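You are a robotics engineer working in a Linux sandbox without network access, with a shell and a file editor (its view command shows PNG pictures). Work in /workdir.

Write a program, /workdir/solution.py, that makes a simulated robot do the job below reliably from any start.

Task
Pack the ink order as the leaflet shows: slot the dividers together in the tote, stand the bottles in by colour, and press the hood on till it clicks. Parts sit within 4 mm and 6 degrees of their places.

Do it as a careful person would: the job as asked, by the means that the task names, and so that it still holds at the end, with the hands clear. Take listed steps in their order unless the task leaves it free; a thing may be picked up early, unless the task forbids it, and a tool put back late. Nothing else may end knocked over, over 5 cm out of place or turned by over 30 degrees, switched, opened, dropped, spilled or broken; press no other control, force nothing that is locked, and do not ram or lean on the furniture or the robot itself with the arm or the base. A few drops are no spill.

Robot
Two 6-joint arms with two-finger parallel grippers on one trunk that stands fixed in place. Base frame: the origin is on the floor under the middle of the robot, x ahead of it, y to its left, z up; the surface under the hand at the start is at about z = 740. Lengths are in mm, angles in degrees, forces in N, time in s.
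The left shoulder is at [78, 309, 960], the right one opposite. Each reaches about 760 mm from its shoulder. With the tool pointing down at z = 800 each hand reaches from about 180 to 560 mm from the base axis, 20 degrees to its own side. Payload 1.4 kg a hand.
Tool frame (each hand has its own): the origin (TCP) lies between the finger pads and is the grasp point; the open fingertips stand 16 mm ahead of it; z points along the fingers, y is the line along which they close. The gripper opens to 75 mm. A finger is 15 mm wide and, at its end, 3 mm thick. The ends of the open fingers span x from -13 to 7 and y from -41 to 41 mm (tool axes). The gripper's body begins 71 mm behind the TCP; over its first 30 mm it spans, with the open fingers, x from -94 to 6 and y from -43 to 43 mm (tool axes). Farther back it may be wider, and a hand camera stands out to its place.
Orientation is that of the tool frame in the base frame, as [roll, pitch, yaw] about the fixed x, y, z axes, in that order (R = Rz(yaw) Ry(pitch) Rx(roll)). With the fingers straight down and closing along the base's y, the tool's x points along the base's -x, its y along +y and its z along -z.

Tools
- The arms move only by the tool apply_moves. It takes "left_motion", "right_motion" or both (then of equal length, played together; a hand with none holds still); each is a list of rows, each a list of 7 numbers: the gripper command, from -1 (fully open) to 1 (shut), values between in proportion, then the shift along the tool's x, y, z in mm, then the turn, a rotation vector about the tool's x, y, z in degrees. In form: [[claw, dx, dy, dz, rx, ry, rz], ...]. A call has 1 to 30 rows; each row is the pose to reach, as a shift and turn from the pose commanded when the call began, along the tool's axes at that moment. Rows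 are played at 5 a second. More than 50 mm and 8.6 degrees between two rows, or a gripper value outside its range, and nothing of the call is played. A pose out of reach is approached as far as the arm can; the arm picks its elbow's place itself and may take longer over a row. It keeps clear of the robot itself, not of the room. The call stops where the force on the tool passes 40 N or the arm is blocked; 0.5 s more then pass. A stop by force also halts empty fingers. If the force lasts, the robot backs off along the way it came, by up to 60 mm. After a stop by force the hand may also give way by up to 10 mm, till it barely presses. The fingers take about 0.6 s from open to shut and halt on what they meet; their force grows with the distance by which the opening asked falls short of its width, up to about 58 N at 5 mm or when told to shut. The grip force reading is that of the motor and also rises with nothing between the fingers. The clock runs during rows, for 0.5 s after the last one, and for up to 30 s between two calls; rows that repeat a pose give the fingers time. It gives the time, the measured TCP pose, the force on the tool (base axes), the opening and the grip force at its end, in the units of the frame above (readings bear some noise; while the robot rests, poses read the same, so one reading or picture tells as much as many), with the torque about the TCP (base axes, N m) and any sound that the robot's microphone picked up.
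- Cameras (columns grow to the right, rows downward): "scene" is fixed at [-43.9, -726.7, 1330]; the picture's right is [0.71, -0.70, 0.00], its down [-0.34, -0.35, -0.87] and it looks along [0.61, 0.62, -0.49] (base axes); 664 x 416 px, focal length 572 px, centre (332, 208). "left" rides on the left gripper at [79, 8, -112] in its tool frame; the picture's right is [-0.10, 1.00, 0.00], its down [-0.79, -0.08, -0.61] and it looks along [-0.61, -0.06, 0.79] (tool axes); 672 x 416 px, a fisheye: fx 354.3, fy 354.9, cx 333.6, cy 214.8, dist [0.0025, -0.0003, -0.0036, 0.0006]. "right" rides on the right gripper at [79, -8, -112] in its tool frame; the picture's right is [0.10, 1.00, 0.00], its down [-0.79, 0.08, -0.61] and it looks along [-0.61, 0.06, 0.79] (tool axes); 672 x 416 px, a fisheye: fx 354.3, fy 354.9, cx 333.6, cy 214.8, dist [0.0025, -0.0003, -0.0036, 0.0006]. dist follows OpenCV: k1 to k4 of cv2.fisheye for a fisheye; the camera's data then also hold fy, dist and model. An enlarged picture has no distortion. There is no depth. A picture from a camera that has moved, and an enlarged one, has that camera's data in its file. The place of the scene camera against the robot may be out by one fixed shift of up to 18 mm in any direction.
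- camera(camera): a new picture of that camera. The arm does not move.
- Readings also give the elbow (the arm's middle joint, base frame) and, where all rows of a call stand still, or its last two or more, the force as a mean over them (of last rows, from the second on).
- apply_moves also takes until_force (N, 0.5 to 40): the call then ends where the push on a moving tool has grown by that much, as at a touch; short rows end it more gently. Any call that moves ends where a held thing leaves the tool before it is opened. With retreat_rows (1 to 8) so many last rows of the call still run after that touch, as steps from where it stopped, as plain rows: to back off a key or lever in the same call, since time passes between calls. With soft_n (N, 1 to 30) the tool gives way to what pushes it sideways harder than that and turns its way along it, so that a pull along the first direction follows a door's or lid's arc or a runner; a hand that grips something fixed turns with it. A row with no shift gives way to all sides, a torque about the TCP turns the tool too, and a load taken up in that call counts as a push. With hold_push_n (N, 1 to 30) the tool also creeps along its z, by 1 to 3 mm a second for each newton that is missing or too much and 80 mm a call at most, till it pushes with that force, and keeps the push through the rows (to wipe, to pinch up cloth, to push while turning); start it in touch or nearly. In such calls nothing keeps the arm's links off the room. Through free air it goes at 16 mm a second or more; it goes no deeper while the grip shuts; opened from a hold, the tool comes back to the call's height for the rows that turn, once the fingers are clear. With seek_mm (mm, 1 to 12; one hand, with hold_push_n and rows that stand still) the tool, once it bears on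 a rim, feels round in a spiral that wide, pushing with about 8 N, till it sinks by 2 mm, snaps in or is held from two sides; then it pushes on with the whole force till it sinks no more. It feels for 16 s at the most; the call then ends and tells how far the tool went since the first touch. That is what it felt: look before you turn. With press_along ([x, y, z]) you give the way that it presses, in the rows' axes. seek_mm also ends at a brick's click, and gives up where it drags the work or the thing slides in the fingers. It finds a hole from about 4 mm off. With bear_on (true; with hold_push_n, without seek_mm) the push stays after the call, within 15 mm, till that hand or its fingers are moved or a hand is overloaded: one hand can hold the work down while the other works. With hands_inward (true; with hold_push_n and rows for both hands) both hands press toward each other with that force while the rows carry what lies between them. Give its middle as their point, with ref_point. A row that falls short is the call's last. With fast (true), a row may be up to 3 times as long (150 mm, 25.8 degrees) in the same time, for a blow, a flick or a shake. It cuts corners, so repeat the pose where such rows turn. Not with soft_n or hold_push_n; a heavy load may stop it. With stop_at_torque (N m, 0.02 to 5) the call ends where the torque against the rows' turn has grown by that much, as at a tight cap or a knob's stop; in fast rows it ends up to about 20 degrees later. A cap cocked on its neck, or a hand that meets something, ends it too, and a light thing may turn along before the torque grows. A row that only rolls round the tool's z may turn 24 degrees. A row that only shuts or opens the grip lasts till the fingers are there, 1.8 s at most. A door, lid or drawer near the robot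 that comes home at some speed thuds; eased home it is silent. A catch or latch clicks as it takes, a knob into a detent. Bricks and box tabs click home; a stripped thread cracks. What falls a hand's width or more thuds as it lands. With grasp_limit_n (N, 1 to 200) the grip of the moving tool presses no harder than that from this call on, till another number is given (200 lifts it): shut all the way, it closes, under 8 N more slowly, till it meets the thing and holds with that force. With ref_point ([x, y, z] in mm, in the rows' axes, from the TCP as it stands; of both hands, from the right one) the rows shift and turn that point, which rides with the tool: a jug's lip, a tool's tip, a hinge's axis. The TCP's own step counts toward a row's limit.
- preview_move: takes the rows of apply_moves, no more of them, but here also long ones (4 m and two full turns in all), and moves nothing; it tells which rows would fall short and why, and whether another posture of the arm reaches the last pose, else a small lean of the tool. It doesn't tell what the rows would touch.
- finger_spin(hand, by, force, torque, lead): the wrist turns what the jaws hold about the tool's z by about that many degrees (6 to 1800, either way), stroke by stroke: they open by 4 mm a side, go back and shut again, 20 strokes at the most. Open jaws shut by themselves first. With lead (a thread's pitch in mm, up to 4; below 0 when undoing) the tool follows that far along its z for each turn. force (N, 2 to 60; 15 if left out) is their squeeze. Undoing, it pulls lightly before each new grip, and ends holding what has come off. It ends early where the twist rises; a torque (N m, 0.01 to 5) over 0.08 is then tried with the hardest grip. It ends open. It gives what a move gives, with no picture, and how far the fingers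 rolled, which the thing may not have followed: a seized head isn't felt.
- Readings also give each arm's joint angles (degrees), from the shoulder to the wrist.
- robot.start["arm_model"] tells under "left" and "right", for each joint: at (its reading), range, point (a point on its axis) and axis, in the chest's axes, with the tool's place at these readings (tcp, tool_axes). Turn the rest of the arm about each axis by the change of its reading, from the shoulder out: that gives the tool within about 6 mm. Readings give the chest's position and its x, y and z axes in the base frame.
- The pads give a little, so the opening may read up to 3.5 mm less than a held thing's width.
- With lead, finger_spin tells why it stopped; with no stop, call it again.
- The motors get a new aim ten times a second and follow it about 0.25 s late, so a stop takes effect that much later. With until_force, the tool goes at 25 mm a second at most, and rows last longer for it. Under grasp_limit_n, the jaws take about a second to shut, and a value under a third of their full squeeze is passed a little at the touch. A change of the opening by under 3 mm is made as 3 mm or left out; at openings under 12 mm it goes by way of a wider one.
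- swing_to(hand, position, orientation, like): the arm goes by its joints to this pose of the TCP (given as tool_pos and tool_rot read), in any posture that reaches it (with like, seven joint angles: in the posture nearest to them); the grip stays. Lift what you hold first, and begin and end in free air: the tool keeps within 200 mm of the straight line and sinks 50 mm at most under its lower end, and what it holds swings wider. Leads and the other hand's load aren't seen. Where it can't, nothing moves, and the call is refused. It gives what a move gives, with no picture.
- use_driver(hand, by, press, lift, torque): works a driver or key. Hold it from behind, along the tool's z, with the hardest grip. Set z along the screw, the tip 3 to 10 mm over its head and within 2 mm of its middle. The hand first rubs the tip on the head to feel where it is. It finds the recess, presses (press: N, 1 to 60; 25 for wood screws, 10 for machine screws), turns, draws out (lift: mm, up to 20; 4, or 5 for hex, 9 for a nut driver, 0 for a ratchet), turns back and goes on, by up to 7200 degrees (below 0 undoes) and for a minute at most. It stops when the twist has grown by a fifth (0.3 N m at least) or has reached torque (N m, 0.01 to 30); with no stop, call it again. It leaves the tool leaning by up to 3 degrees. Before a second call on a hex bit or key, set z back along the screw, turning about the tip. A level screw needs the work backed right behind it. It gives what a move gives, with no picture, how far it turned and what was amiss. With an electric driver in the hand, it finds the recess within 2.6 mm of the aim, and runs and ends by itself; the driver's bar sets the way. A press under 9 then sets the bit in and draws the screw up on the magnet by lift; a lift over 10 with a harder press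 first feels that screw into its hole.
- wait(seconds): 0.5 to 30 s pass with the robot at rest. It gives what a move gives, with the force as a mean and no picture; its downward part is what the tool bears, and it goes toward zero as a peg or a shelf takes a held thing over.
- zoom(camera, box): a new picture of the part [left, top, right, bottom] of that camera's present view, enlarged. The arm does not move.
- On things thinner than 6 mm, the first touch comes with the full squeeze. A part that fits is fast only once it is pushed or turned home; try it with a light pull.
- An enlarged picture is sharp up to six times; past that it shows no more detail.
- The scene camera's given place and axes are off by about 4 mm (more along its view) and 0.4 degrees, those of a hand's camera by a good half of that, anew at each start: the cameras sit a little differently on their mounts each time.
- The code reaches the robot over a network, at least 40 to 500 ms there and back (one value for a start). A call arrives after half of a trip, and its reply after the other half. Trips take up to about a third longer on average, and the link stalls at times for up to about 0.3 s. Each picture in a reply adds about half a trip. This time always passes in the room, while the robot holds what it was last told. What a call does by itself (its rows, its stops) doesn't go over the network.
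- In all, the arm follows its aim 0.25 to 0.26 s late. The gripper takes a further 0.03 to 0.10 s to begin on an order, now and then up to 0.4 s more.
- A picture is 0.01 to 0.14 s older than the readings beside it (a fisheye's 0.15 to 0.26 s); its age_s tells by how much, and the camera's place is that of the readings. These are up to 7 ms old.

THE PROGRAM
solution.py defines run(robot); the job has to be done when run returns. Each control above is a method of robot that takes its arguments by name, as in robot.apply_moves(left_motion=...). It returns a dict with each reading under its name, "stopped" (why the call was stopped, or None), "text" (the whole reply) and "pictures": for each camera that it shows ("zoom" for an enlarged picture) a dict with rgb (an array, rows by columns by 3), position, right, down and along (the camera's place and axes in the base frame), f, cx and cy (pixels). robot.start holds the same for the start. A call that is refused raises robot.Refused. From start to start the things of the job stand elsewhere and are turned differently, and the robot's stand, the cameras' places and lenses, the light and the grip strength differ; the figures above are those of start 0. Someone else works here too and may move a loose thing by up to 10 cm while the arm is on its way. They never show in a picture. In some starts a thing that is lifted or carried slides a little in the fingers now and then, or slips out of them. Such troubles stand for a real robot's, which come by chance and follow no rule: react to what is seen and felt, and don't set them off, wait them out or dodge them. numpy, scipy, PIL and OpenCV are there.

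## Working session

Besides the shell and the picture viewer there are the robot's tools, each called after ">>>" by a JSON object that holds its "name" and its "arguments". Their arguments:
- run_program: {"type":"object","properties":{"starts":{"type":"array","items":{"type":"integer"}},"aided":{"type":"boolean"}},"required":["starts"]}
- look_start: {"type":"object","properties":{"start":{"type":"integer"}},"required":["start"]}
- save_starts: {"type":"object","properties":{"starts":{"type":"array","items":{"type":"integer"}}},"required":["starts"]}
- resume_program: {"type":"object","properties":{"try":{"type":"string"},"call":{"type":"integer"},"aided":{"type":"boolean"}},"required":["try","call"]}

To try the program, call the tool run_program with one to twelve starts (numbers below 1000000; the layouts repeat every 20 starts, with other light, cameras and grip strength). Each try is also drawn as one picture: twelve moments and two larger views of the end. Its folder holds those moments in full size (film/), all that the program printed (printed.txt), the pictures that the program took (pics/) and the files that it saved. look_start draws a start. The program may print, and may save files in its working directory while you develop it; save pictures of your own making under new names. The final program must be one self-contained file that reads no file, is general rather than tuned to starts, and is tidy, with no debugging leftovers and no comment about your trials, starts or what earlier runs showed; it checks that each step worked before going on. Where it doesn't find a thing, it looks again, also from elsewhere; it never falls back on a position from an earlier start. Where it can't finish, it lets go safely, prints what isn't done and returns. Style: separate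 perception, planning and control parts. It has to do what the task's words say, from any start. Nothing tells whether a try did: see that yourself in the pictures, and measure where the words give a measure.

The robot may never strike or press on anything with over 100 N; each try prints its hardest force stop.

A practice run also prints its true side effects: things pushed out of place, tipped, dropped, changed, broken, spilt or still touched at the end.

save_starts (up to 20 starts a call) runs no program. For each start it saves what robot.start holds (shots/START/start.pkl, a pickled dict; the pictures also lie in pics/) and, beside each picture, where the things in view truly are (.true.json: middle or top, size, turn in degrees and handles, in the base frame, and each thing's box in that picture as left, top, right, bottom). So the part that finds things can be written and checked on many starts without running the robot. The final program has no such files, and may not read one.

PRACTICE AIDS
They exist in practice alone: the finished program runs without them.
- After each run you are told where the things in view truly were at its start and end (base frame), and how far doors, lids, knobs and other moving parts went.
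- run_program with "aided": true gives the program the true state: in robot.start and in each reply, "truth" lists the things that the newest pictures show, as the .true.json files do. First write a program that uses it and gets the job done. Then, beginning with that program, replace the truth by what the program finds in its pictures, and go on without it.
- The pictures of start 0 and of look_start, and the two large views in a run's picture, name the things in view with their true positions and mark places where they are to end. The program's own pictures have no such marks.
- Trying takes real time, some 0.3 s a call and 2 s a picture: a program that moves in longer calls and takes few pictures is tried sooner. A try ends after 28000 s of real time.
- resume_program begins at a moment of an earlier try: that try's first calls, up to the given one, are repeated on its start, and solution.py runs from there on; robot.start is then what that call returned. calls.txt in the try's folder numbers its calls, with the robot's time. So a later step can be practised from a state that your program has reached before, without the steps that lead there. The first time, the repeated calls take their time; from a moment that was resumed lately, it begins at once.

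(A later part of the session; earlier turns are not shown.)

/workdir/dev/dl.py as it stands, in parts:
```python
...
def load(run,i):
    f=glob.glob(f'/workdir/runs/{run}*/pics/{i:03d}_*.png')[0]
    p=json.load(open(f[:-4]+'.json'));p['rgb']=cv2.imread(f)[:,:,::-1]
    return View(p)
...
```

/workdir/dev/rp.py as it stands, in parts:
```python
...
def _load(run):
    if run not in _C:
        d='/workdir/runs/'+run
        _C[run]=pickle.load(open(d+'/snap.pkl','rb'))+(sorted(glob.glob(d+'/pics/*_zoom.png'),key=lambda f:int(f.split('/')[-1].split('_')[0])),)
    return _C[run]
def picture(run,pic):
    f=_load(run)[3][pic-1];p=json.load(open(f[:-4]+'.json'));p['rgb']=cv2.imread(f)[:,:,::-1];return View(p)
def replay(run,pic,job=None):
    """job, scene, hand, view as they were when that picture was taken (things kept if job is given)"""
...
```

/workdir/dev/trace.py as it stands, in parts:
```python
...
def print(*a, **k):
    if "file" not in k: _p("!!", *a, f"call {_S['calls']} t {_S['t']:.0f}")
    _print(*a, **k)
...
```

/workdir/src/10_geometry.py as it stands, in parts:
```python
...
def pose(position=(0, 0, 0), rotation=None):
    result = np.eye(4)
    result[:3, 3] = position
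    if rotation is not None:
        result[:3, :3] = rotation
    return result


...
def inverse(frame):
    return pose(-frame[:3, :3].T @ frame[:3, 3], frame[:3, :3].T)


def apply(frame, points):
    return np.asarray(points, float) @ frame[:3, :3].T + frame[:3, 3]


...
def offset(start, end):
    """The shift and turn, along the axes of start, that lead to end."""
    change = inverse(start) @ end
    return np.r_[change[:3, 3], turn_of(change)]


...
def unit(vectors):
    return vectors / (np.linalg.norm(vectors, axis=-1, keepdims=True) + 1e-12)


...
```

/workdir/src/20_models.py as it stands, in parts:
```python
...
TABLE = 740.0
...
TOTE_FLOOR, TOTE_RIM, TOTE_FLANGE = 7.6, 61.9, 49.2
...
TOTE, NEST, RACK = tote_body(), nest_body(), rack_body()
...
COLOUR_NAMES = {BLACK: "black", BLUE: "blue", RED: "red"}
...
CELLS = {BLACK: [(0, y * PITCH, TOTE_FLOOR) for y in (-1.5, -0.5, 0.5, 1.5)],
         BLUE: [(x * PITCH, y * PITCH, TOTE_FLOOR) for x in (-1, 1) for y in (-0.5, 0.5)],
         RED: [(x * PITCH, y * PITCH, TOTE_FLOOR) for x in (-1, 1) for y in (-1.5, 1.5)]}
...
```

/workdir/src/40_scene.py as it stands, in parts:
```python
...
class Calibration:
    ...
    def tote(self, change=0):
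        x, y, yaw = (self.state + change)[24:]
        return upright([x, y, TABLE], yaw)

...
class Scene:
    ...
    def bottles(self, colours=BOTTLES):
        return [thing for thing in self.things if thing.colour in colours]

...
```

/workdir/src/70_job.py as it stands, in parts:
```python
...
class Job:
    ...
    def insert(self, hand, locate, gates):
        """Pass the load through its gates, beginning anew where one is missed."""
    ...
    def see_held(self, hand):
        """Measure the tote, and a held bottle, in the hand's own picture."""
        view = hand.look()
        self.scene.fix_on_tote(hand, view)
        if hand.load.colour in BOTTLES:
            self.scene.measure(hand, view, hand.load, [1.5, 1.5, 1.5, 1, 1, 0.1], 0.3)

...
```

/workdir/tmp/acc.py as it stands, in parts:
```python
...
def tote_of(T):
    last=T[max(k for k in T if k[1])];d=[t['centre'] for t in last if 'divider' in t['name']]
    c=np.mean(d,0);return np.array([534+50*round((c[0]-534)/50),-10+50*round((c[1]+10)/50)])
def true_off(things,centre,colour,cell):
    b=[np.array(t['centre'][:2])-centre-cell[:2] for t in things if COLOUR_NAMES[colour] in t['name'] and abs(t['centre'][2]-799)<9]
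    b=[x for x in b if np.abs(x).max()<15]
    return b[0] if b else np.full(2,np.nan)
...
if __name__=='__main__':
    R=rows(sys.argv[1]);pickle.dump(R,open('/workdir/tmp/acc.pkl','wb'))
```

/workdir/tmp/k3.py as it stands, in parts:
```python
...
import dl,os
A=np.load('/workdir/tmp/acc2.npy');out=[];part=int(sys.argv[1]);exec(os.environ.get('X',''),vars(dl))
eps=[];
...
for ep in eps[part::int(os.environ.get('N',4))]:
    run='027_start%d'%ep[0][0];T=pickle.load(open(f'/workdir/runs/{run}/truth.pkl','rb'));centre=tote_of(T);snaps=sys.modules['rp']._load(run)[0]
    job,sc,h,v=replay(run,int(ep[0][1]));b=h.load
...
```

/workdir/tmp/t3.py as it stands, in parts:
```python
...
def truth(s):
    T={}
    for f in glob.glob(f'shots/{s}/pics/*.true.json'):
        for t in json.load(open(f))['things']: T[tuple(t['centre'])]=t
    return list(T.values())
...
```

```bash
cd /workdir && export OMP_NUM_THREADS=1 && cat > tmp/k5.py <<'E'
import sys;sys.path.insert(0,'/workdir/tmp')
from acc import *
import dl
L=[]
_fb=dl.fit_body
def fb(*a,**k):
    f=_fb(*a,**k);L.append((a[1],f));return f
dl.fit_body=fb
A=np.load('/workdir/tmp/acc2.npy')
for a in sys.argv[1:]:
    s,p0=map(int,a.split(':'));run='027_start%d'%s;T=pickle.load(open(f'/workdir/runs/{run}/truth.pkl','rb'));centre=tote_of(T);snaps=sys.modules['rp']._load(run)[0]
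    job,sc,h,v=replay(run,p0);b=h.load;ray0=unit(apply(inverse(h.mount)@b.place,[0,0,51]));r0=apply(inverse(h.mount)@b.place,[0,0,51])@ray0;pl0=b.place
    for o in sc.bottles():
        if o.holder is sc.tote:
            cell=np.array(min(CELLS[o.colour],key=lambda c:np.linalg.norm(c-o.place[:3,3])));t=true_off(T[p0,True],centre,o.colour,cell)
            if np.isfinite(t).all(): o.place=pose(cell+[*t,0])
    pic=p0;print(a,'range0 %.0f'%r0)
    while ((A[:,0]==s)&(A[:,1]==pic)).any():
        vars(h).update(snaps[pic][1]['hands'][h.side]);v=picture(run,pic);h.look=lambda:v;L.clear()
        job.see_held(h)
        tool=inverse(sc.tote.frame)@h.frame;f=tool@b.place;mid=apply(f,[0,0,51]);cam=tool@h.mount
        tr=min([np.array(t['centre'])-[*centre,TABLE] for t in T[pic,True] if COLOUR_NAMES[b.colour] in t['name']],key=lambda t:np.linalg.norm(t-mid))
        ray=unit(mid-cam[:3,3]);pm=apply(inverse(h.mount)@b.place,[0,0,51])
        g=max([f for B,f in L if isinstance(B,Group) and len(B.parts)>1],key=lambda f:f.worth);w=[f for B,f in L if B is TOTE][-1];bf=max([f for B,f in L if B is not TOTE and len(B.parts)==1],key=lambda f:f.worth)
        er=lambda F:(apply(inverse(F),pm)-tr)@ray
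        print(f'  {pic} h{f[2,3]-TOTE_FLOOR:.0f} err {(mid-tr)@ray:.1f} inhand {pm@ray0-r0:.1f} tilt {offset(pl0,b.place)[3:5].round(1)} s{bf.support:.2f} n{bf.points} sd{np.sqrt(np.diag(bf.doubt))[[0,2,4]].round(2)}| rough err {er(g.frame):.1f} s{g.support:.2f} walls err {er(w.frame):.1f} n{w.points} s{w.support:.2f}')
        pic+=1
E
python tmp/k5.py 73:228 62:272 75:133 71:209 61:130 76:239
```

```text
73:228 range0 170
  228 h111 err 5.0 inhand 2.2 tilt [-0.1  0. ] s0.65 n132 sd[0.36 0.71 0.37]| rough err 4.4 s0.53 walls err 4.9 n422 s0.68
  229 h74 err 6.2 inhand 3.7 tilt [-0.1 -0. ] s0.67 n133 sd[0.4  0.76 0.36]| rough err 6.0 s0.53 walls err 5.9 n330 s0.67
  230 h76 err 6.9 inhand 4.5 tilt [-0.   0.1] s0.69 n135 sd[0.37 0.71 0.35]| rough err 6.7 s0.53 walls err 7.0 n324 s0.66
  231 h70 err 6.6 inhand 4.3 tilt [-0.1  0.2] s0.69 n135 sd[0.38 0.73 0.35]| rough err 6.3 s0.54 walls err 6.1 n329 s0.70
  232 h66 err 6.5 inhand 4.2 tilt [-0.   0.3] s0.66 n135 sd[0.39 0.74 0.36]| rough err 6.4 s0.54 walls err 6.5 n327 s0.68
  233 h6 err 9.0 inhand 1.8 tilt [-0.6 -0.3] s0.46 n84 sd[0.63 0.78 0.55]| rough err 8.8 s0.52 walls err 8.8 n314 s0.70
  234 h7 err 8.4 inhand 1.2 tilt [-1.1 -0.3] s0.46 n79 sd[0.54 0.57 0.39]| rough err 8.3 s0.53 walls err 8.2 n316 s0.72
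  235 h6 err 8.1 inhand 1.0 tilt [-1.3 -0.1] s0.44 n89 sd[0.6  0.76 0.55]| rough err 8.3 s0.52 walls err 8.1 n328 s0.72
  236 h8 err 7.3 inhand -0.3 tilt [-1.4 -0.1] s0.44 n93 sd[0.62 0.73 0.57]| rough err 7.3 s0.53 walls err 7.3 n331 s0.71
  237 h9 err 6.0 inhand -1.6 tilt [-1.9  0.2] s0.49 n90 sd[0.5  0.73 0.51]| rough err 5.5 s0.51 walls err 5.9 n335 s0.71
  238 h11 err 3.8 inhand -3.7 tilt [-1.5  0.9] s0.46 n84 sd[0.56 0.76 0.55]| rough err 3.7 s0.50 walls err 3.8 n335 s0.71
62:272 range0 157
  272 h113 err 6.3 inhand 4.8 tilt [0.7 0.5] s0.59 n143 sd[0.35 0.51 0.36]| rough err 6.6 s0.57 walls err 6.4 n193 s0.74
  273 h73 err 7.1 inhand 5.2 tilt [0.7 0.7] s0.60 n142 sd[0.37 0.52 0.36]| rough err 7.2 s0.57 walls err 7.1 n172 s0.76
  274 h73 err 7.2 inhand 5.5 tilt [0.7 0.8] s0.61 n143 sd[0.36 0.5  0.36]| rough err 7.5 s0.57 walls err 7.4 n172 s0.76
  275 h76 err 7.5 inhand 5.7 tilt [0.7 0.9] s0.60 n141 sd[0.36 0.51 0.36]| rough err 8.0 s0.56 walls err 7.5 n193 s0.76
  276 h65 err 7.8 inhand 6.2 tilt [0.6 1.2] s0.58 n137 sd[0.43 0.59 0.48]| rough err 8.0 s0.56 walls err 7.7 n189 s0.78
  277 h13 err 8.1 inhand 5.8 tilt [0.7 2.3] s0.38 n52 sd[1.12 0.54 0.69]| rough err 7.5 s0.53 walls err 8.0 n160 s0.74
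  278 h6 err 7.4 inhand 5.8 tilt [0.6 2.4] s0.34 n42 sd[1.31 0.64 0.77]| rough err 7.0 s0.55 walls err 7.4 n160 s0.74
75:133 range0 151
  133 h106 err 6.1 inhand -0.8 tilt [0.8 0. ] s0.54 n141 sd[0.29 0.26 0.32]| rough err 6.3 s0.42 walls err 6.1 n169 s0.47
  134 h76 err 5.5 inhand -0.8 tilt [0.8 0.4] s0.57 n135 sd[0.31 0.26 0.33]| rough err 5.2 s0.40 walls err 5.3 n117 s0.60
  135 h76 err 5.0 inhand -1.0 tilt [0.8 0.4] s0.55 n138 sd[0.31 0.26 0.33]| rough err 4.9 s0.41 walls err 4.9 n115 s0.62
  136 h78 err 5.1 inhand -0.9 tilt [0.9 0.3] s0.55 n141 sd[0.3  0.26 0.32]| rough err 5.0 s0.41 walls err 5.1 n108 s0.64
  137 h78 err 5.6 inhand -0.5 tilt [0.8 0.3] s0.56 n140 sd[0.31 0.26 0.33]| rough err 6.0 s0.41 walls err 5.3 n125 s0.53
  138 h64 err 4.6 inhand -0.8 tilt [0.8 0.5] s0.57 n125 sd[0.37 0.26 0.37]| rough err 5.0 s0.39 walls err 4.5 n110 s0.62
  139 h5 err 5.6 inhand -0.9 tilt [0.9 1. ] s0.31 n27 sd[1.63 0.32 0.7 ]| rough err 4.3 s0.39 walls err 6.4 n32 s0.70
  140 h4 err 5.8 inhand -1.1 tilt [1.  1.1] s0.40 n22 sd[1.   0.27 0.43]| rough err 3.8 s0.41 walls err 6.3 n31 s0.72
  141 h5 err 5.7 inhand -1.2 tilt [1.  1.2] s0.41 n21 sd[1.01 0.27 0.43]| rough err 5.7 s0.41 walls err 5.7 n28 s0.75
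71:209 range0 170
  209 h117 err 4.6 inhand 2.1 tilt [0.3 0.2] s0.56 n125 sd[0.41 0.81 0.38]| rough err 4.2 s0.55 walls err 4.7 n407 s0.64
  210 h74 err 6.2 inhand 3.2 tilt [0.6 0.7] s0.54 n125 sd[0.41 0.77 0.38]| rough err 5.4 s0.54 walls err 6.5 n378 s0.64
  211 h72 err 6.5 inhand 3.5 tilt [0.6 0.9] s0.53 n124 sd[0.43 0.79 0.38]| rough err 5.7 s0.53 walls err 6.7 n378 s0.64
  212 h70 err 6.8 inhand 3.4 tilt [0.6 0.9] s0.52 n124 sd[0.43 0.75 0.38]| rough err 5.9 s0.54 walls err 6.9 n379 s0.64
  213 h63 err 7.6 inhand 3.8 tilt [0.5 1. ] s0.53 n126 sd[0.43 0.79 0.39]| rough err 6.7 s0.54 walls err 7.6 n367 s0.65
  214 h5 err 6.2 inhand 3.5 tilt [0.3 1.2] s0.44 n92 sd[0.57 0.54 0.4 ]| rough err 5.4 s0.55 walls err 6.3 n350 s0.66
  215 h3 err 6.8 inhand 3.2 tilt [0.2 1. ] s0.40 n92 sd[0.79 0.75 0.63]| rough err 5.6 s0.51 walls err 6.6 n328 s0.62
61:130 range0 151
  130 h112 err 4.0 inhand 0.3 tilt [ 0.4 -0.3] s0.64 n142 sd[0.28 0.22 0.31]| rough err 5.5 s0.52 walls err 4.0 n152 s0.59
  131 h80 err 4.2 inhand 0.1 tilt [ 0.2 -0.3] s0.62 n143 sd[0.28 0.22 0.31]| rough err 5.5 s0.51 walls err 4.6 n107 s0.63
  132 h79 err 3.5 inhand -0.3 tilt [ 0.2 -0.4] s0.62 n142 sd[0.28 0.22 0.31]| rough err 4.3 s0.50 walls err 3.6 n109 s0.71
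  133 h83 err 4.1 inhand 0.1 tilt [ 0.3 -0.3] s0.62 n142 sd[0.28 0.22 0.3 ]| rough err 5.3 s0.50 walls err 3.9 n122 s0.60
  134 h76 err 4.2 inhand -0.3 tilt [ 0.2 -0.4] s0.60 n142 sd[0.29 0.24 0.31]| rough err 5.0 s0.50 walls err 4.1 n110 s0.69
  135 h80 err 4.2 inhand 0.1 tilt [ 0.2 -0.4] s0.62 n143 sd[0.28 0.22 0.3 ]| rough err 5.4 s0.51 walls err 4.3 n116 s0.65
  136 h80 err 4.0 inhand 0.1 tilt [ 0.3 -0.3] s0.62 n142 sd[0.28 0.22 0.3 ]| rough err 5.3 s0.50 walls err 3.8 n127 s0.60
  137 h69 err 2.3 inhand -0.5 tilt [ 0.3 -0.3] s0.60 n137 sd[0.3  0.22 0.32]| rough err 3.8 s0.52 walls err 2.3 n108 s0.72
  138 h8 err 4.2 inhand 0.4 tilt [0.2 0.3] s0.44 n28 sd[0.96 0.25 0.41]| rough err 4.9 s0.52 walls err 4.7 n34 s0.81
  139 h8 err 5.1 inhand 0.4 tilt [0.4 0.3] s0.42 n31 sd[1.55 0.3  0.66]| rough err 5.7 s0.52 walls err 5.4 n35 s0.82
  140 h9 err 5.4 inhand 1.0 tilt [0.3 0.4] s0.44 n30 sd[1.53 0.27 0.65]| rough err 6.2 s0.53 walls err 6.0 n30 s0.83
76:239 range0 159
  239 h110 err 0.2 inhand -0.7 tilt [ 0.8 -0.9] s0.62 n136 sd[0.35 0.48 0.36]| rough err 0.8 s0.42 walls err -0.2 n202 s0.64
  240 h77 err -1.0 inhand -2.0 tilt [ 0.8 -1.3] s0.62 n135 sd[0.38 0.55 0.39]| rough err -0.4 s0.40 walls err -0.5 n163 s0.71
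  241 h77 err -1.2 inhand -2.5 tilt [ 0.8 -1.6] s0.62 n137 sd[0.38 0.55 0.38]| rough err -0.5 s0.41 walls err -0.6 n160 s0.69
  242 h78 err -1.3 inhand -2.4 tilt [ 0.6 -1.6] s0.61 n133 sd[0.38 0.55 0.39]| rough err -0.5 s0.41 walls err -1.0 n162 s0.69
  243 h67 err -2.7 inhand -2.7 tilt [ 0.7 -1.7] s0.57 n128 sd[0.4  0.57 0.42]| rough err -2.7 s0.42 walls err -2.9 n167 s0.70
```

```bash
cd /workdir; cat mk.sh; wc -l src/*.py; cat src/70_job.py
```

```text
#!/bin/bash
# mk.sh [extra dev files]: build solution.py
cd /workdir && cat src/[0-9]*.py "$@" > solution.py && python -c "import ast;ast.parse(open('solution.py').read())" && wc -l solution.py
   256 src/10_geometry.py
   152 src/20_models.py
    63 src/25_kinematics.py
   291 src/30_vision.py
   330 src/40_scene.py
   351 src/50_planning.py
   213 src/60_control.py
   567 src/70_job.py
  2223 total


# =============================================================================
# Control: the job, step by step.
# =============================================================================

# Places for the left hand, as position, heading and lean; the right one takes their mirror images.
# These are relative to the tote's foot:
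TOTE_VIEWS = [([-65, 115, 240], -20, 20), ([-120, 60, 250], -15, 25), ([-70, 190, 250], -45, 30)]
RACK_VIEWS = [([-55, 260, 240], 0, 20), ([-110, 330, 250], -10, 20), ([-100, 200, 250], 20, 25)]
WATCH = {LONG: ([-160, 130, 200], -35, 45), SHORT: ([-70, 225, 235], -60, 50)}
HOOD_WATCH = [([-160, 130, 250], -35, 45), ([-70, 225, 250], -60, 50)]
# and these are in the base frame:
PARKED = ([370, 340, 990], 0, 10)
ASIDE = ([330, 480, 1000], 20, 10)
HOOD_VIEWS = [([480, 450, 980], 15, 20), ([380, 430, 1000], 10, 12), ([440, 300, 1000], 0, 18),
              ([400, 520, 1000], 30, 15)]
BOTTLE_VIEWS = [([410, 340, 1000], 0, 14), ([520, 340, 985], 0, 22), ([440, 450, 1000], -25, 20),
                ([440, 200, 1000], 15, 20), ([310, 320, 1000], 0, 5), ([400, 450, 1000], 30, 15),
                ([340, 120, 1000], -25, 10)]
HOVER = 6.0             # the height over a gate from which a thing is aimed
CLEAR = TABLE + 125     # the height over which nothing stands
ATTEMPTS = 8


class Job:
    def __init__(self, robot):
        calibration = Calibration({side: Linkage(robot.start, side) for side in ("left", "right")})
        self.hands = self.left, self.right = [Hand(robot, side, calibration) for side in ("left", "right")]
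        self.left.partner, self.right.partner = self.right, self.left
        self.scene = Scene(calibration, {"left": self.left, "right": self.right})
        self.tote = self.scene.tote
        self.retrying = False       # whether the present step has failed before
        self.plan = None            # the transfer that it last took in hand

    # ---- moving about ----

    def travel(self, hand, tool, pivot=(0, 0, 0)):
        hand.reset_aim()
        joints, _ = within_reach(hand, tool, apply(tool, pivot))
        if joints is None:
            raise Failure(f"the {hand.side} hand cannot reach there")
        if np.abs(joints - hand.joints).max() > 2 and hand.follow(free_path(self.scene, hand, joints)):
            raise Failure(f"the {hand.side} hand met something on its way")

    def stand(self, hand, place, origin=(0, 0, 0)):
        (x, y, z), heading, lean = place
        side = 1 if hand is self.left else -1
        self.travel(hand, pose(np.add(origin, [x, side * y, z]), tool_rotation(side * heading, lean)))

    def stand_by_tote(self, hand, place):
        self.stand(hand, place, self.tote.frame[:3, 3])

    def rise(self, hand, height, pivot=(0, 0, 0)):
        if hand.follow(straight_path(hand, shifted(hand.frame, height * UP), pivot=pivot)):
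            raise Failure(f"the {hand.side} hand was held back")

    def get_clear(self, hand):
        """Lift a hand, with what it holds, over everything."""
        points = apply(hand.frame, np.vstack(hand_probes(hand.opening)))
        if hand.load:
            points = np.vstack([points, apply(hand.load.frame, hand.load.hull.corners)])
        if points[:, 2].min() < CLEAR:
            self.rise(hand, CLEAR + 10 - points[:, 2].min())

    def steer(self, hand, locate, goal, tolerances, rounds):
        """Creep until the tool is at goal(), which locate() brings up to date.  Tells whether it is."""
        for attempt in range(rounds + 1):
            locate()

            def miss(joints):
                return offset(goal(), hand.tool_at(joints)) / tolerances

            if np.abs(miss(hand.joints)).max() <= 1:
                return True
            if attempt == rounds or not hand.creep(miss):
                return False

    # ---- gripping ----

    def poise(self, plan, distance):
        plan.thing.move_to(plan.source, plan.thing.holder)
        plan.hand.claw = 1 - 2 * plan.opening / FULL_OPENING
        self.travel(plan.hand, plan.poised(distance))

    def grasp(self, plan):
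        hand, thing = plan.hand, plan.thing
        hand.set_opening(0)
        if not max(thing.width - 3.5, 1) < hand.opening < thing.width + 1.5:
            hand.set_opening(plan.opening)
            raise Failure(f"the fingers did not close on the {thing.name}")
        thing.move_to(thing.frame, hand)
        hand.load, self.plan = thing, plan
        hand.trail.unsettle(0.25)

    def release(self, hand, opening, holder):
        hand.load.move_to(hand.load.frame, holder)
        hand.load = None
        hand.set_opening(opening)
        hand.trail.unsettle(0.25)

    def set_down(self, hand, goal):
        """Set the load down on the table."""
        load = hand.load
        tool = goal @ inverse(load.place)
        self.travel(hand, shifted(tool, 30 * UP), load.place[:3, 3])
        self.see_held(hand)
        tool = goal @ inverse(load.place)
        hand.follow(straight_path(hand, shifted(tool, 20 * UP), shifted(tool, -5 * UP), step=3.0), touching=True)
        self.release(hand, load.width + 14, None)
        load.move_to(shifted(load.frame, (goal[2, 3] - load.frame[2, 3]) * UP))
        self.get_clear(hand)

    def let_go(self):
        """Set down what the hands hold."""
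        for hand in self.hands:
            if hand.load:
                self.stand(hand.partner, PARKED)
                self.set_down(hand, plan_set_down(self.scene, hand))

    # ---- putting things in their places ----

    def height_over(self, thing, gate):
        return apply(thing.frame, gate.key)[2] - apply(self.tote.frame @ gate.goal, gate.key)[2]

    def enter(self, hand, locate, gate):
        """Lower the load through a gate.  Tells whether it went in.

        Only the shoulder moves on the way in, so the place where the load will cross the
        gate's level is known beforehand; the other joints set that place while it hovers.
        """
        load, patience, pushes = hand.load, 0, 0
        for _ in range(24):
            rider, target = load.place @ pose(gate.key), self.tote.frame @ gate.goal @ pose(gate.key)
            level, height = target[2, 3], self.height_over(load, gate)

            def miss(joints):
                errors = offset(target, hand.tool_at(hand.lowered(joints, rider, level)) @ rider)
                errors[2] = (hand.tool_at(joints) @ rider)[2, 3] - level - HOVER
                return errors / gate.tolerances

            def lower(to):
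                hand.step(hand.lowered(hand.joints, rider, level + to) - hand.joints, touching=height < 2 or to < 0)

            aligned = np.abs(np.delete(miss(hand.joints), 2)).max() <= 1 + 0.1 * patience
            if height < gate.passed:
                return True
            if height < 2 and (pushes >= 2 or not pushes and not aligned):
                lower(HOVER + 2)
                patience, pushes = 0, 0
            elif (height < 2 or aligned and height < 3 * HOVER or patience >= 6
                  or not hand.creep(miss, touching=gate.passed > 0)):
                lower(gate.aim)
                pushes += 1
            else:
                patience, pushes = patience + 1, 0
            locate()
        return False

    def feel_through(self, hand, locate, gate):
        """Lead the load along a gate's way; the soft wrist lets it slide along what it meets."""
        tools = [self.tote.frame @ frame @ inverse(hand.load.place) for frame in gate.way]
        hand.follow(straight_path(hand, *tools, step=2.5), touching=True)
        locate()
        return self.height_over(hand.load, gate) < gate.passed

    def hover(self, hand, gate, height):
        """Carry the load to some height over a gate."""
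        self.travel(hand, shifted(self.tote.frame @ gate.goal, height * UP) @ inverse(hand.load.place),
                    apply(hand.load.place, gate.key))

    def insert(self, hand, locate, gates):
        """Pass the load through its gates, beginning anew where one is missed."""
        for _ in range(4):
            locate()
            if all((self.feel_through if gate.way else self.enter)(hand, locate, gate) for gate in gates):
                return
            start = shifted(self.tote.frame @ gates[0].goal, 2 * HOVER * UP)
            hand.follow(straight_path(hand, start @ inverse(hand.load.place)), touching=True)
        raise Failure(f"the {hand.load.name} did not go in")

    def sink(self, hand, goal, level_at, end_at):
        """Take the load down in line with a pose, from one height over it to another."""
        frame = self.tote.frame @ goal
        level_at = min(level_at, hand.load.frame[2, 3] - frame[2, 3])
        tools = [shifted(frame, height * UP) @ inverse(hand.load.place) for height in (level_at, end_at)]
        hand.follow(straight_path(hand, *tools, step=4.0), touching=True)

    def seated(self, frame, seat):
        errors = offset(self.tote.frame @ seat, frame)
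        return np.abs(errors[:2]).max() < 4 and errors[2] < 2 and np.abs(errors[3:5]).max() < 3.5

    def bear_down(self, posts, most):
        """Press with the fingertips of (hand, pose) pairs, by turns and up to a force each.  Tells of a click."""
        for hand, tool in posts:
            hand.follow(straight_path(hand, shifted(tool, -4 * UP), step=3.0), touching=True)
            hand.heard = ""
        clicked = False
        for force, (hand, tool) in itertools.product(np.arange(6, most + 1, 4), posts):
            sunk = (apply(hand.frame, FINGERTIP) - apply(tool, FINGERTIP)) * UP
            stopped = hand.push(hand.joints_for(shifted(tool, sunk))[0], force)
            clicked = "snap" in hand.heard or "click" in hand.heard
            if clicked or stopped:
                break
        for hand, _ in posts:
            hand.push(hand.joints, 0)
        for hand, _ in posts:
            self.rise(hand, 45)
        return clicked

    # ---- finding things ----

    def look_for(self, name, hand, find, places, origin=(0, 0, 0)):
        for place in places:
            self.stand(hand, place, origin)
            if find(hand, hand.look()):
                return
        raise Failure(f"the {name} was not found")

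    def survey(self):
        """Find the tote with each hand's camera, and then the other things."""
        def find_tote(hand, view):
            self.scene.fix_on_fingers(hand, view)
            return self.scene.fix_on_tote(hand, view, 0.48)

        self.look_for("tote", self.right, find_tote, TOTE_VIEWS, self.tote.frame[:3, 3])
        self.survey_bottles()
        self.stand_by_tote(self.right, WATCH[LONG])
        self.scene.fix_on_tote(self.right, self.right.look())
        self.look_for("tote", self.left, find_tote, TOTE_VIEWS, self.tote.frame[:3, 3])
        self.look_for("rack", self.left, self.scene.find_rack, RACK_VIEWS, self.tote.frame[:3, 3])
        self.look_for("hood", self.left, self.scene.find_hood, HOOD_VIEWS)

    def survey_bottles(self):
        """Look over the table until as many bottles of each colour are known as there are cells."""
        for place in BOTTLE_VIEWS:
            self.stand(self.right, place)
            view = self.right.look()
            self.scene.fix_on_tote(self.right, view)
            self.scene.find_bottles(self.right, view, toppled=self.retrying)
            if self.scene.all_found():
                return

    def inspect_cells(self):
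        self.stand(self.left, PARKED)
        self.look_for("tote", self.right, lambda hand, view: self.scene.fix_on_tote(hand, view)
                      and not self.scene.find_packed(hand, view), TOTE_VIEWS, self.tote.frame[:3, 3])

    def watch(self, watcher, thing, guesses=None):
        """Measure a thing against the tote, both in one picture."""
        points = np.vstack([apply(t.frame, t.body.corners) for t in (self.tote, thing)])
        for own in ([3, 3, 3, 1.5, 1.5, 1.5], [8, 8, 8, 5, 5, 3]):
            view = watcher.look(points)
            if self.scene.fix_on_tote(watcher, view, loose=thing) and self.scene.measure(
                    watcher, view, thing, own, 0.25, guesses, 0 if guesses else 4):
                return thing.frame
        raise Failure(f"the {thing.name} could not be seen at the tote")

    def see_held(self, hand):
        """Measure the tote, and a held bottle, in the hand's own picture."""
        view = hand.look()
        self.scene.fix_on_tote(hand, view)
        if hand.load.colour in BOTTLES:
            self.scene.measure(hand, view, hand.load, [1.5, 1.5, 1.5, 1, 1, 0.1], 0.3)

    # ---- dividers ----

    def take_divider(self, plan):
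        hand, scene = plan.hand, self.scene

        def locate():
            if not scene.measure(hand, hand.look(), plan.thing.holder or plan.thing, [2, 2, 1, 0.3, 0.3, 1]):
                raise Failure(f"the {plan.thing.name} is not where it was")

        self.poise(plan, 55)
        self.steer(hand, locate, partial(plan.poised, 34), [4, 2, 4, 2, 2, 2], 3)
        self.steer(hand, locate, partial(plan.poised, 0), [2.5, 1.5, 2.5, 1.2, 1.5, 1.2], 3)
        self.grasp(plan)
        self.rise(hand, 35)

    def set_divider(self, plan, seat, length):
        hand, watcher, divider = plan.hand, plan.hand.partner, plan.thing
        _, _, height, roll, _, _ = offset(self.tote.frame @ seat, plan.goal)
        gates, locate = divider_gates(seat, length, roll), partial(self.watch, watcher, divider)
        self.hover(hand, gates[0], 3 * HOVER)
        self.see_held(hand)
        self.stand_by_tote(watcher, WATCH[length])
        self.insert(hand, locate, gates)
        goal = shifted(seat, height * UP)
        for overshoot in (3, 7, 12) if height < 40 else ():
            self.sink(hand, goal, TOTE_RIM - TOTE_FLOOR - 20 - height, -overshoot)
            if self.seated(locate(), goal):
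                break
        if abs(roll) > 5:
            self.right_up(hand, seat)
        else:
            self.release(hand, DIVIDER_OPENING, self.tote)
        self.rise(hand, max(45 - height, 30))

    def right_up(self, hand, seat):
        """Let a leaning divider go, and push it upright with the finger that it leans on."""
        across = (self.tote.frame @ seat)[:3, 1]
        gap = across @ ((self.tote.frame @ seat)[:3, 3] - hand.frame[:3, 3])
        self.release(hand, 12, self.tote)
        beyond = shifted(hand.frame, (gap + 4.5 * np.sign(gap)) * across)
        hand.follow(straight_path(hand, beyond, step=2.0), touching=True)

    def settle(self, divider, watcher, seat, length):
        """See that a divider stands on the tote's floor; push it down if it does not."""
        for _ in range(4):
            self.stand_by_tote(watcher, WATCH[length])
            guesses = [shifted(self.tote.frame @ seat, height * UP) for height in range(0, 50, 9)]
            if self.seated(self.watch(watcher, divider, guesses + [divider.frame]), seat):
                divider.place = seat
                return
            raised = np.sign(divider.frame[2, 0]) * (abs(divider.frame[2, 0]) > 0.03)
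            along = 68 * raised or (20 if length == LONG else 0)
            hand, tool = plan_press(self.scene, self.hands, apply(divider.frame, [along, 0, DIVIDER_HEIGHT]))
            self.stand(hand.partner, PARKED)
            hand.claw = 1.0
            self.travel(hand, shifted(tool, 25 * UP))
            self.steer(hand, lambda: self.scene.fix_on_tote(hand, hand.look()), lambda: shifted(tool, 6 * UP),
                       [1.5, 1.5, 3, 3, 3, 3], 4)
            self.bear_down([(hand, tool)], 10)
            self.stand(watcher.partner, PARKED)
        raise Failure(f"the {divider.name} does not stand on the tote's floor")

    def trace_divider(self, divider, seat, length):
        """A divider that has slipped is in its guides in the tote, or back in the rack."""
        self.stand(self.left, PARKED)
        self.stand_by_tote(self.right, WATCH[length])
        view = self.right.look()
        self.scene.fix_on_tote(self.right, view)
        guesses = [shifted(self.tote.frame @ seat, height * UP) for height in range(0, 50, 9)]
        if self.scene.measure(self.right, view, divider, [3, 3, 4, 3, 3, 2], 0.45, guesses, 0):
            divider.move_to(divider.frame, self.tote)
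            self.scene.add(divider)
        else:
            divider.move_to(self.plan.source, self.scene.rack)

    def fetch_divider(self, seat, length):
        scene = self.scene
        if self.retrying:
            self.stand(self.right, PARKED)
            self.look_for("rack", self.left, scene.find_rack, RACK_VIEWS, self.tote.frame[:3, 3])
        waiting = [d for d in scene.dividers if d.holder is scene.rack and d.body is DIVIDERS[length]]
        plan = plan_divider(scene, waiting, seat, length)
        if plan.hand is None:
            raise Failure("no way was found to put a divider in")
        if plan.hand is self.right:
            self.stand(self.left, ASIDE)
        else:
            self.stand_by_tote(self.right, WATCH[length])
        self.take_divider(plan)

    def pack_divider(self, seat, length):
        if self.plan and self.plan.thing.holder is None:
            self.trace_divider(self.plan.thing, seat, length)
        if not self.plan or self.plan.thing.holder is self.scene.rack:
            self.fetch_divider(seat, length)
        plan = self.plan
        if (self.tote.frame @ seat)[:3, 0] @ plan.goal[:3, 0] < 0:
            seat = seat @ upright([0, 0, 0], 180)
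        if plan.hand.load:
            self.set_divider(plan, seat, length)
        self.settle(plan.thing, plan.hand.partner, seat, length)

    # ---- bottles ----

    def take_bottle(self, plan):
        hand, bottle, scene = plan.hand, plan.thing, self.scene
        bottle.width = 2 * (BOTTLE_RADIUS if plan.opening == WIDE_OPENING else CAP_RADIUS)

        def locate(strict=True):
            view = hand.look()
            if bottle.holder is self.tote:
                scene.fix_on_tote(hand, view)
            elif scene.measure(hand, view, bottle, [1, 4, 4, 3, 0.3, 0.1] if is_lying(bottle.frame)
                               else [3, 3, 1, 0.3, 0.3, 0.1], 0.35):
                plan.keep_turn(plan.grip[:3, 3])
            elif strict:
                scene.forget(bottle)
                raise Failure(f"the {bottle.name} is not where it was")

        self.poise(plan, 45)
        self.steer(hand, locate, partial(plan.poised, 40), [9, 9, 12, 4, 4, 4], 2)
        hand.follow(straight_path(hand, plan.poised(28), plan.poised(0)))
        self.steer(hand, partial(locate, strict=False), partial(plan.poised, 0), [3, 2.5, 2.5, 2, 2.5, 4], 3)
        self.grasp(plan)
        self.rise(hand, BOTTLE_HEIGHT + 15, bottle.place[:3, 3])

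    def set_bottle(self, plan):
        hand, bottle, locate = plan.hand, plan.thing, partial(self.see_held, plan.hand)
        seat = inverse(self.tote.frame) @ plan.goal
        seat = upright(min(CELLS[bottle.colour], key=lambda cell: np.linalg.norm(cell - seat[:3, 3])), yaw_of(seat))
        self.hover(hand, mouth_gate(seat), 42)
        self.insert(hand, locate, [mouth_gate(seat)])
        seat = upright(seat[:3, 3], yaw_of(inverse(self.tote.frame) @ bottle.frame))
        self.sink(hand, seat, 55, HOVER + 2)
        self.insert(hand, locate, [floor_gate(seat)])
        self.release(hand, BOTTLE_OPENING - 4, self.tote)
        bottle.place = seat
        self.see_packed(hand, bottle)
        self.rise(hand, 45)
        self.see_packed(hand, bottle)

    def see_packed(self, hand, bottle):
        view = hand.look()
        self.scene.fix_on_tote(hand, view, loose=bottle)
        self.scene.measure(hand, view, bottle, [1.5, 1.5, 0.3, 0.3, 0.3, 0.1], 0.3, tries=0)

    def next_bottle_move(self, colour):
        """A bottle that is wrong in the tote comes first, then one that stands, then one that lies."""
        scene = self.scene
        waiting = sorted((bottle for bottle in scene.bottles([colour]) if not scene.is_packed(bottle)),
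                         key=lambda bottle: -bottle.sightings)
        standing = [bottle for bottle in waiting if not is_lying(bottle.frame)]
        standing = [bottle for bottle in standing if bottle.holder is self.tote][:1] or standing
        cells = [cell for cell in CELLS[colour] if scene.bottle_in(cell) in (None, *standing)]
        plans = itertools.chain((plan_bottle(scene, standing, cells) for _ in standing[:1]),
                                (plan_raising(scene, bottle) for bottle in waiting if is_lying(bottle.frame)),
                                (plan_clearing(scene, bottle) for bottle in waiting))
        plan = next((plan for plan in plans if plan.hand), None)
        if plan is None:
            raise Failure(f"no way was found to put a {COLOUR_NAMES[colour]} bottle in" if waiting
                          else f"a {COLOUR_NAMES[colour]} bottle was not found")
        return plan

    def pack_bottles(self, colour):
        def complete():
            return sum(map(self.scene.is_packed, self.scene.bottles([colour]))) == len(CELLS[colour])

        if self.retrying:
            self.let_go()
            self.inspect_cells()
        self.stand(self.left, PARKED)
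        self.survey_bottles()
        for _ in range(14):
            if complete():
                self.inspect_cells()
                if complete():
                    return
            plan = self.next_bottle_move(colour)
            self.stand(plan.hand.partner, PARKED)
            self.take_bottle(plan)
            if np.all(np.abs(apply(inverse(self.tote.frame), plan.goal[:3, 3])[:2]) < TOTE_INSIDE):
                self.set_bottle(plan)
            else:
                self.set_down(plan.hand, plan.goal)
        raise Failure(f"the {COLOUR_NAMES[colour]} bottles are not all in their cells")

    # ---- hood ----

    def take_hood(self, plan):
        hand, hood = plan.hand, plan.thing

        def locate():
            if not self.scene.measure(hand, hand.look(), hood, [3, 3, 1, 0.3, 0.3, 1], 0.25, body=HANDLE):
                raise Failure("the hood is not where it was")
            plan.keep_turn(np.subtract(HANDLE_CENTRE, [HANDLE_SIZE[0], 0, 0]))

        self.poise(plan, 60)
        self.steer(hand, locate, partial(plan.poised, 52), [8, 5, 8, 3, 3, 3], 2)
        hand.follow(straight_path(hand, plan.poised(30), plan.poised(2)))
        self.steer(hand, lambda: None, partial(plan.poised, 0), [2, 3, 3, 2, 2, 2], 3)
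        self.grasp(plan)
        self.rise(hand, max(CLEAR - 15 - hood.frame[2, 3], 40))

    def fetch_hood(self):
        self.stand(self.right, PARKED)
        if self.scene.hood.holder is None:
            self.look_for("hood", self.left, self.scene.find_hood, HOOD_VIEWS)
        plan = plan_hood(self.scene)
        if plan.hand is None:
            raise Failure("no way was found to put the hood on")
        self.stand(plan.hand.partner, PARKED)
        self.take_hood(plan)

    def set_hood(self, plan):
        hand, watcher, hood = plan.hand, plan.hand.partner, plan.thing
        seat = inverse(self.tote.frame) @ plan.goal

        def room(gates):
            frames = np.array([gates[0].goal, *gates[1].way])
            return hand.joints_for(self.tote.frame @ frames @ inverse(hood.place))[1].min()

        gates = max((hood_gates(seat, corner) for corner in itertools.product((-1, 1), repeat=2)), key=room)
        self.hover(hand, gates[0], 65)
        for place in HOOD_WATCH:
            self.stand_by_tote(watcher, place)
            self.watch(watcher, hood)
        self.hover(hand, gates[0], 3 * HOVER)
        self.insert(hand, partial(self.watch, watcher, hood), gates)
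        self.release(hand, HOOD_OPENING, self.tote)
        self.rise(hand, 45)

    def hood_sits(self):
        """Whether the hood rests level on the tote's flange, by the mean of two views."""
        hood, errors = self.scene.hood, []
        self.stand(self.left, PARKED)
        for place in HOOD_WATCH[::-1]:
            self.stand_by_tote(self.right, place)
            errors.append(offset(self.tote.frame, self.watch(self.right, hood))[:3] - HOOD_SEAT[:3, 3])
        return np.abs(np.mean(errors, 0)).max() < 4 and angle_between(hood.frame[:3, 2], UP) < 3.5

    def press_hood(self):
        """Both hands press on the hood's top, one at each end."""
        self.stand(self.right, PARKED)
        posts = []
        for hand, y in ((self.left, 78), (self.right, -78)):
            point = apply(self.tote.frame, [0, y, TOTE_FLANGE + HOOD_SIZE[2]])
            posts.append(plan_press(self.scene, [hand], point, [(hand_body(0), tool) for _, tool in posts]))
            hand.claw = 1.0
            self.travel(hand, shifted(posts[-1][1], 30 * UP))
        if not self.bear_down(posts, 22):
            raise Failure("the hood did not click")

    def close_tote(self):
        hood = self.scene.hood
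        if hood.holder is None or hood.holder is self.tote and not self.hood_sits():
            self.fetch_hood()
        if hood.holder in self.hands:
            self.set_hood(self.plan)
            if not self.hood_sits():
                raise Failure("the hood does not sit on the tote")
        self.press_hood()

    # ---- the whole ----

    def steps(self):
        return [("finding the things", self.survey),
                *[(f"divider {number}", partial(self.pack_divider, *seat))
                  for number, seat in enumerate(DIVIDER_SEATS, 1)],
                *[(f"the {name} bottles", partial(self.pack_bottles, colour)) for colour, name in COLOUR_NAMES.items()],
                ("the hood", self.close_tote)]

    def persist(self, name, step):
        """Do a step; where it fails, lift the hands clear and take it up again.  Tells whether it was done."""
        self.plan = None
        for attempt in range(ATTEMPTS):
            self.retrying = attempt > 0
            try:
                for hand in self.hands if self.retrying else ():
                    self.get_clear(hand)
                step()
                return True
            except Failure as failure:
                print(f"Setback with {name}: {failure}.")
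                if isinstance(failure, Slipped):
                    self.scene.forget(failure.thing)
        return False

    def withdraw(self):
        for hand in self.hands:
            self.get_clear(hand)
        self.let_go()
        for hand in self.hands:
            self.stand(hand, PARKED)


def run(robot):
    job = Job(robot)
    steps = job.steps()
    while steps and job.persist(*steps[0]):
        steps.pop(0)
    job.persist("withdrawing", job.withdraw)
    print("Not done: " + ", ".join(name for name, _ in steps) + "." if steps else "The order is packed.")
```

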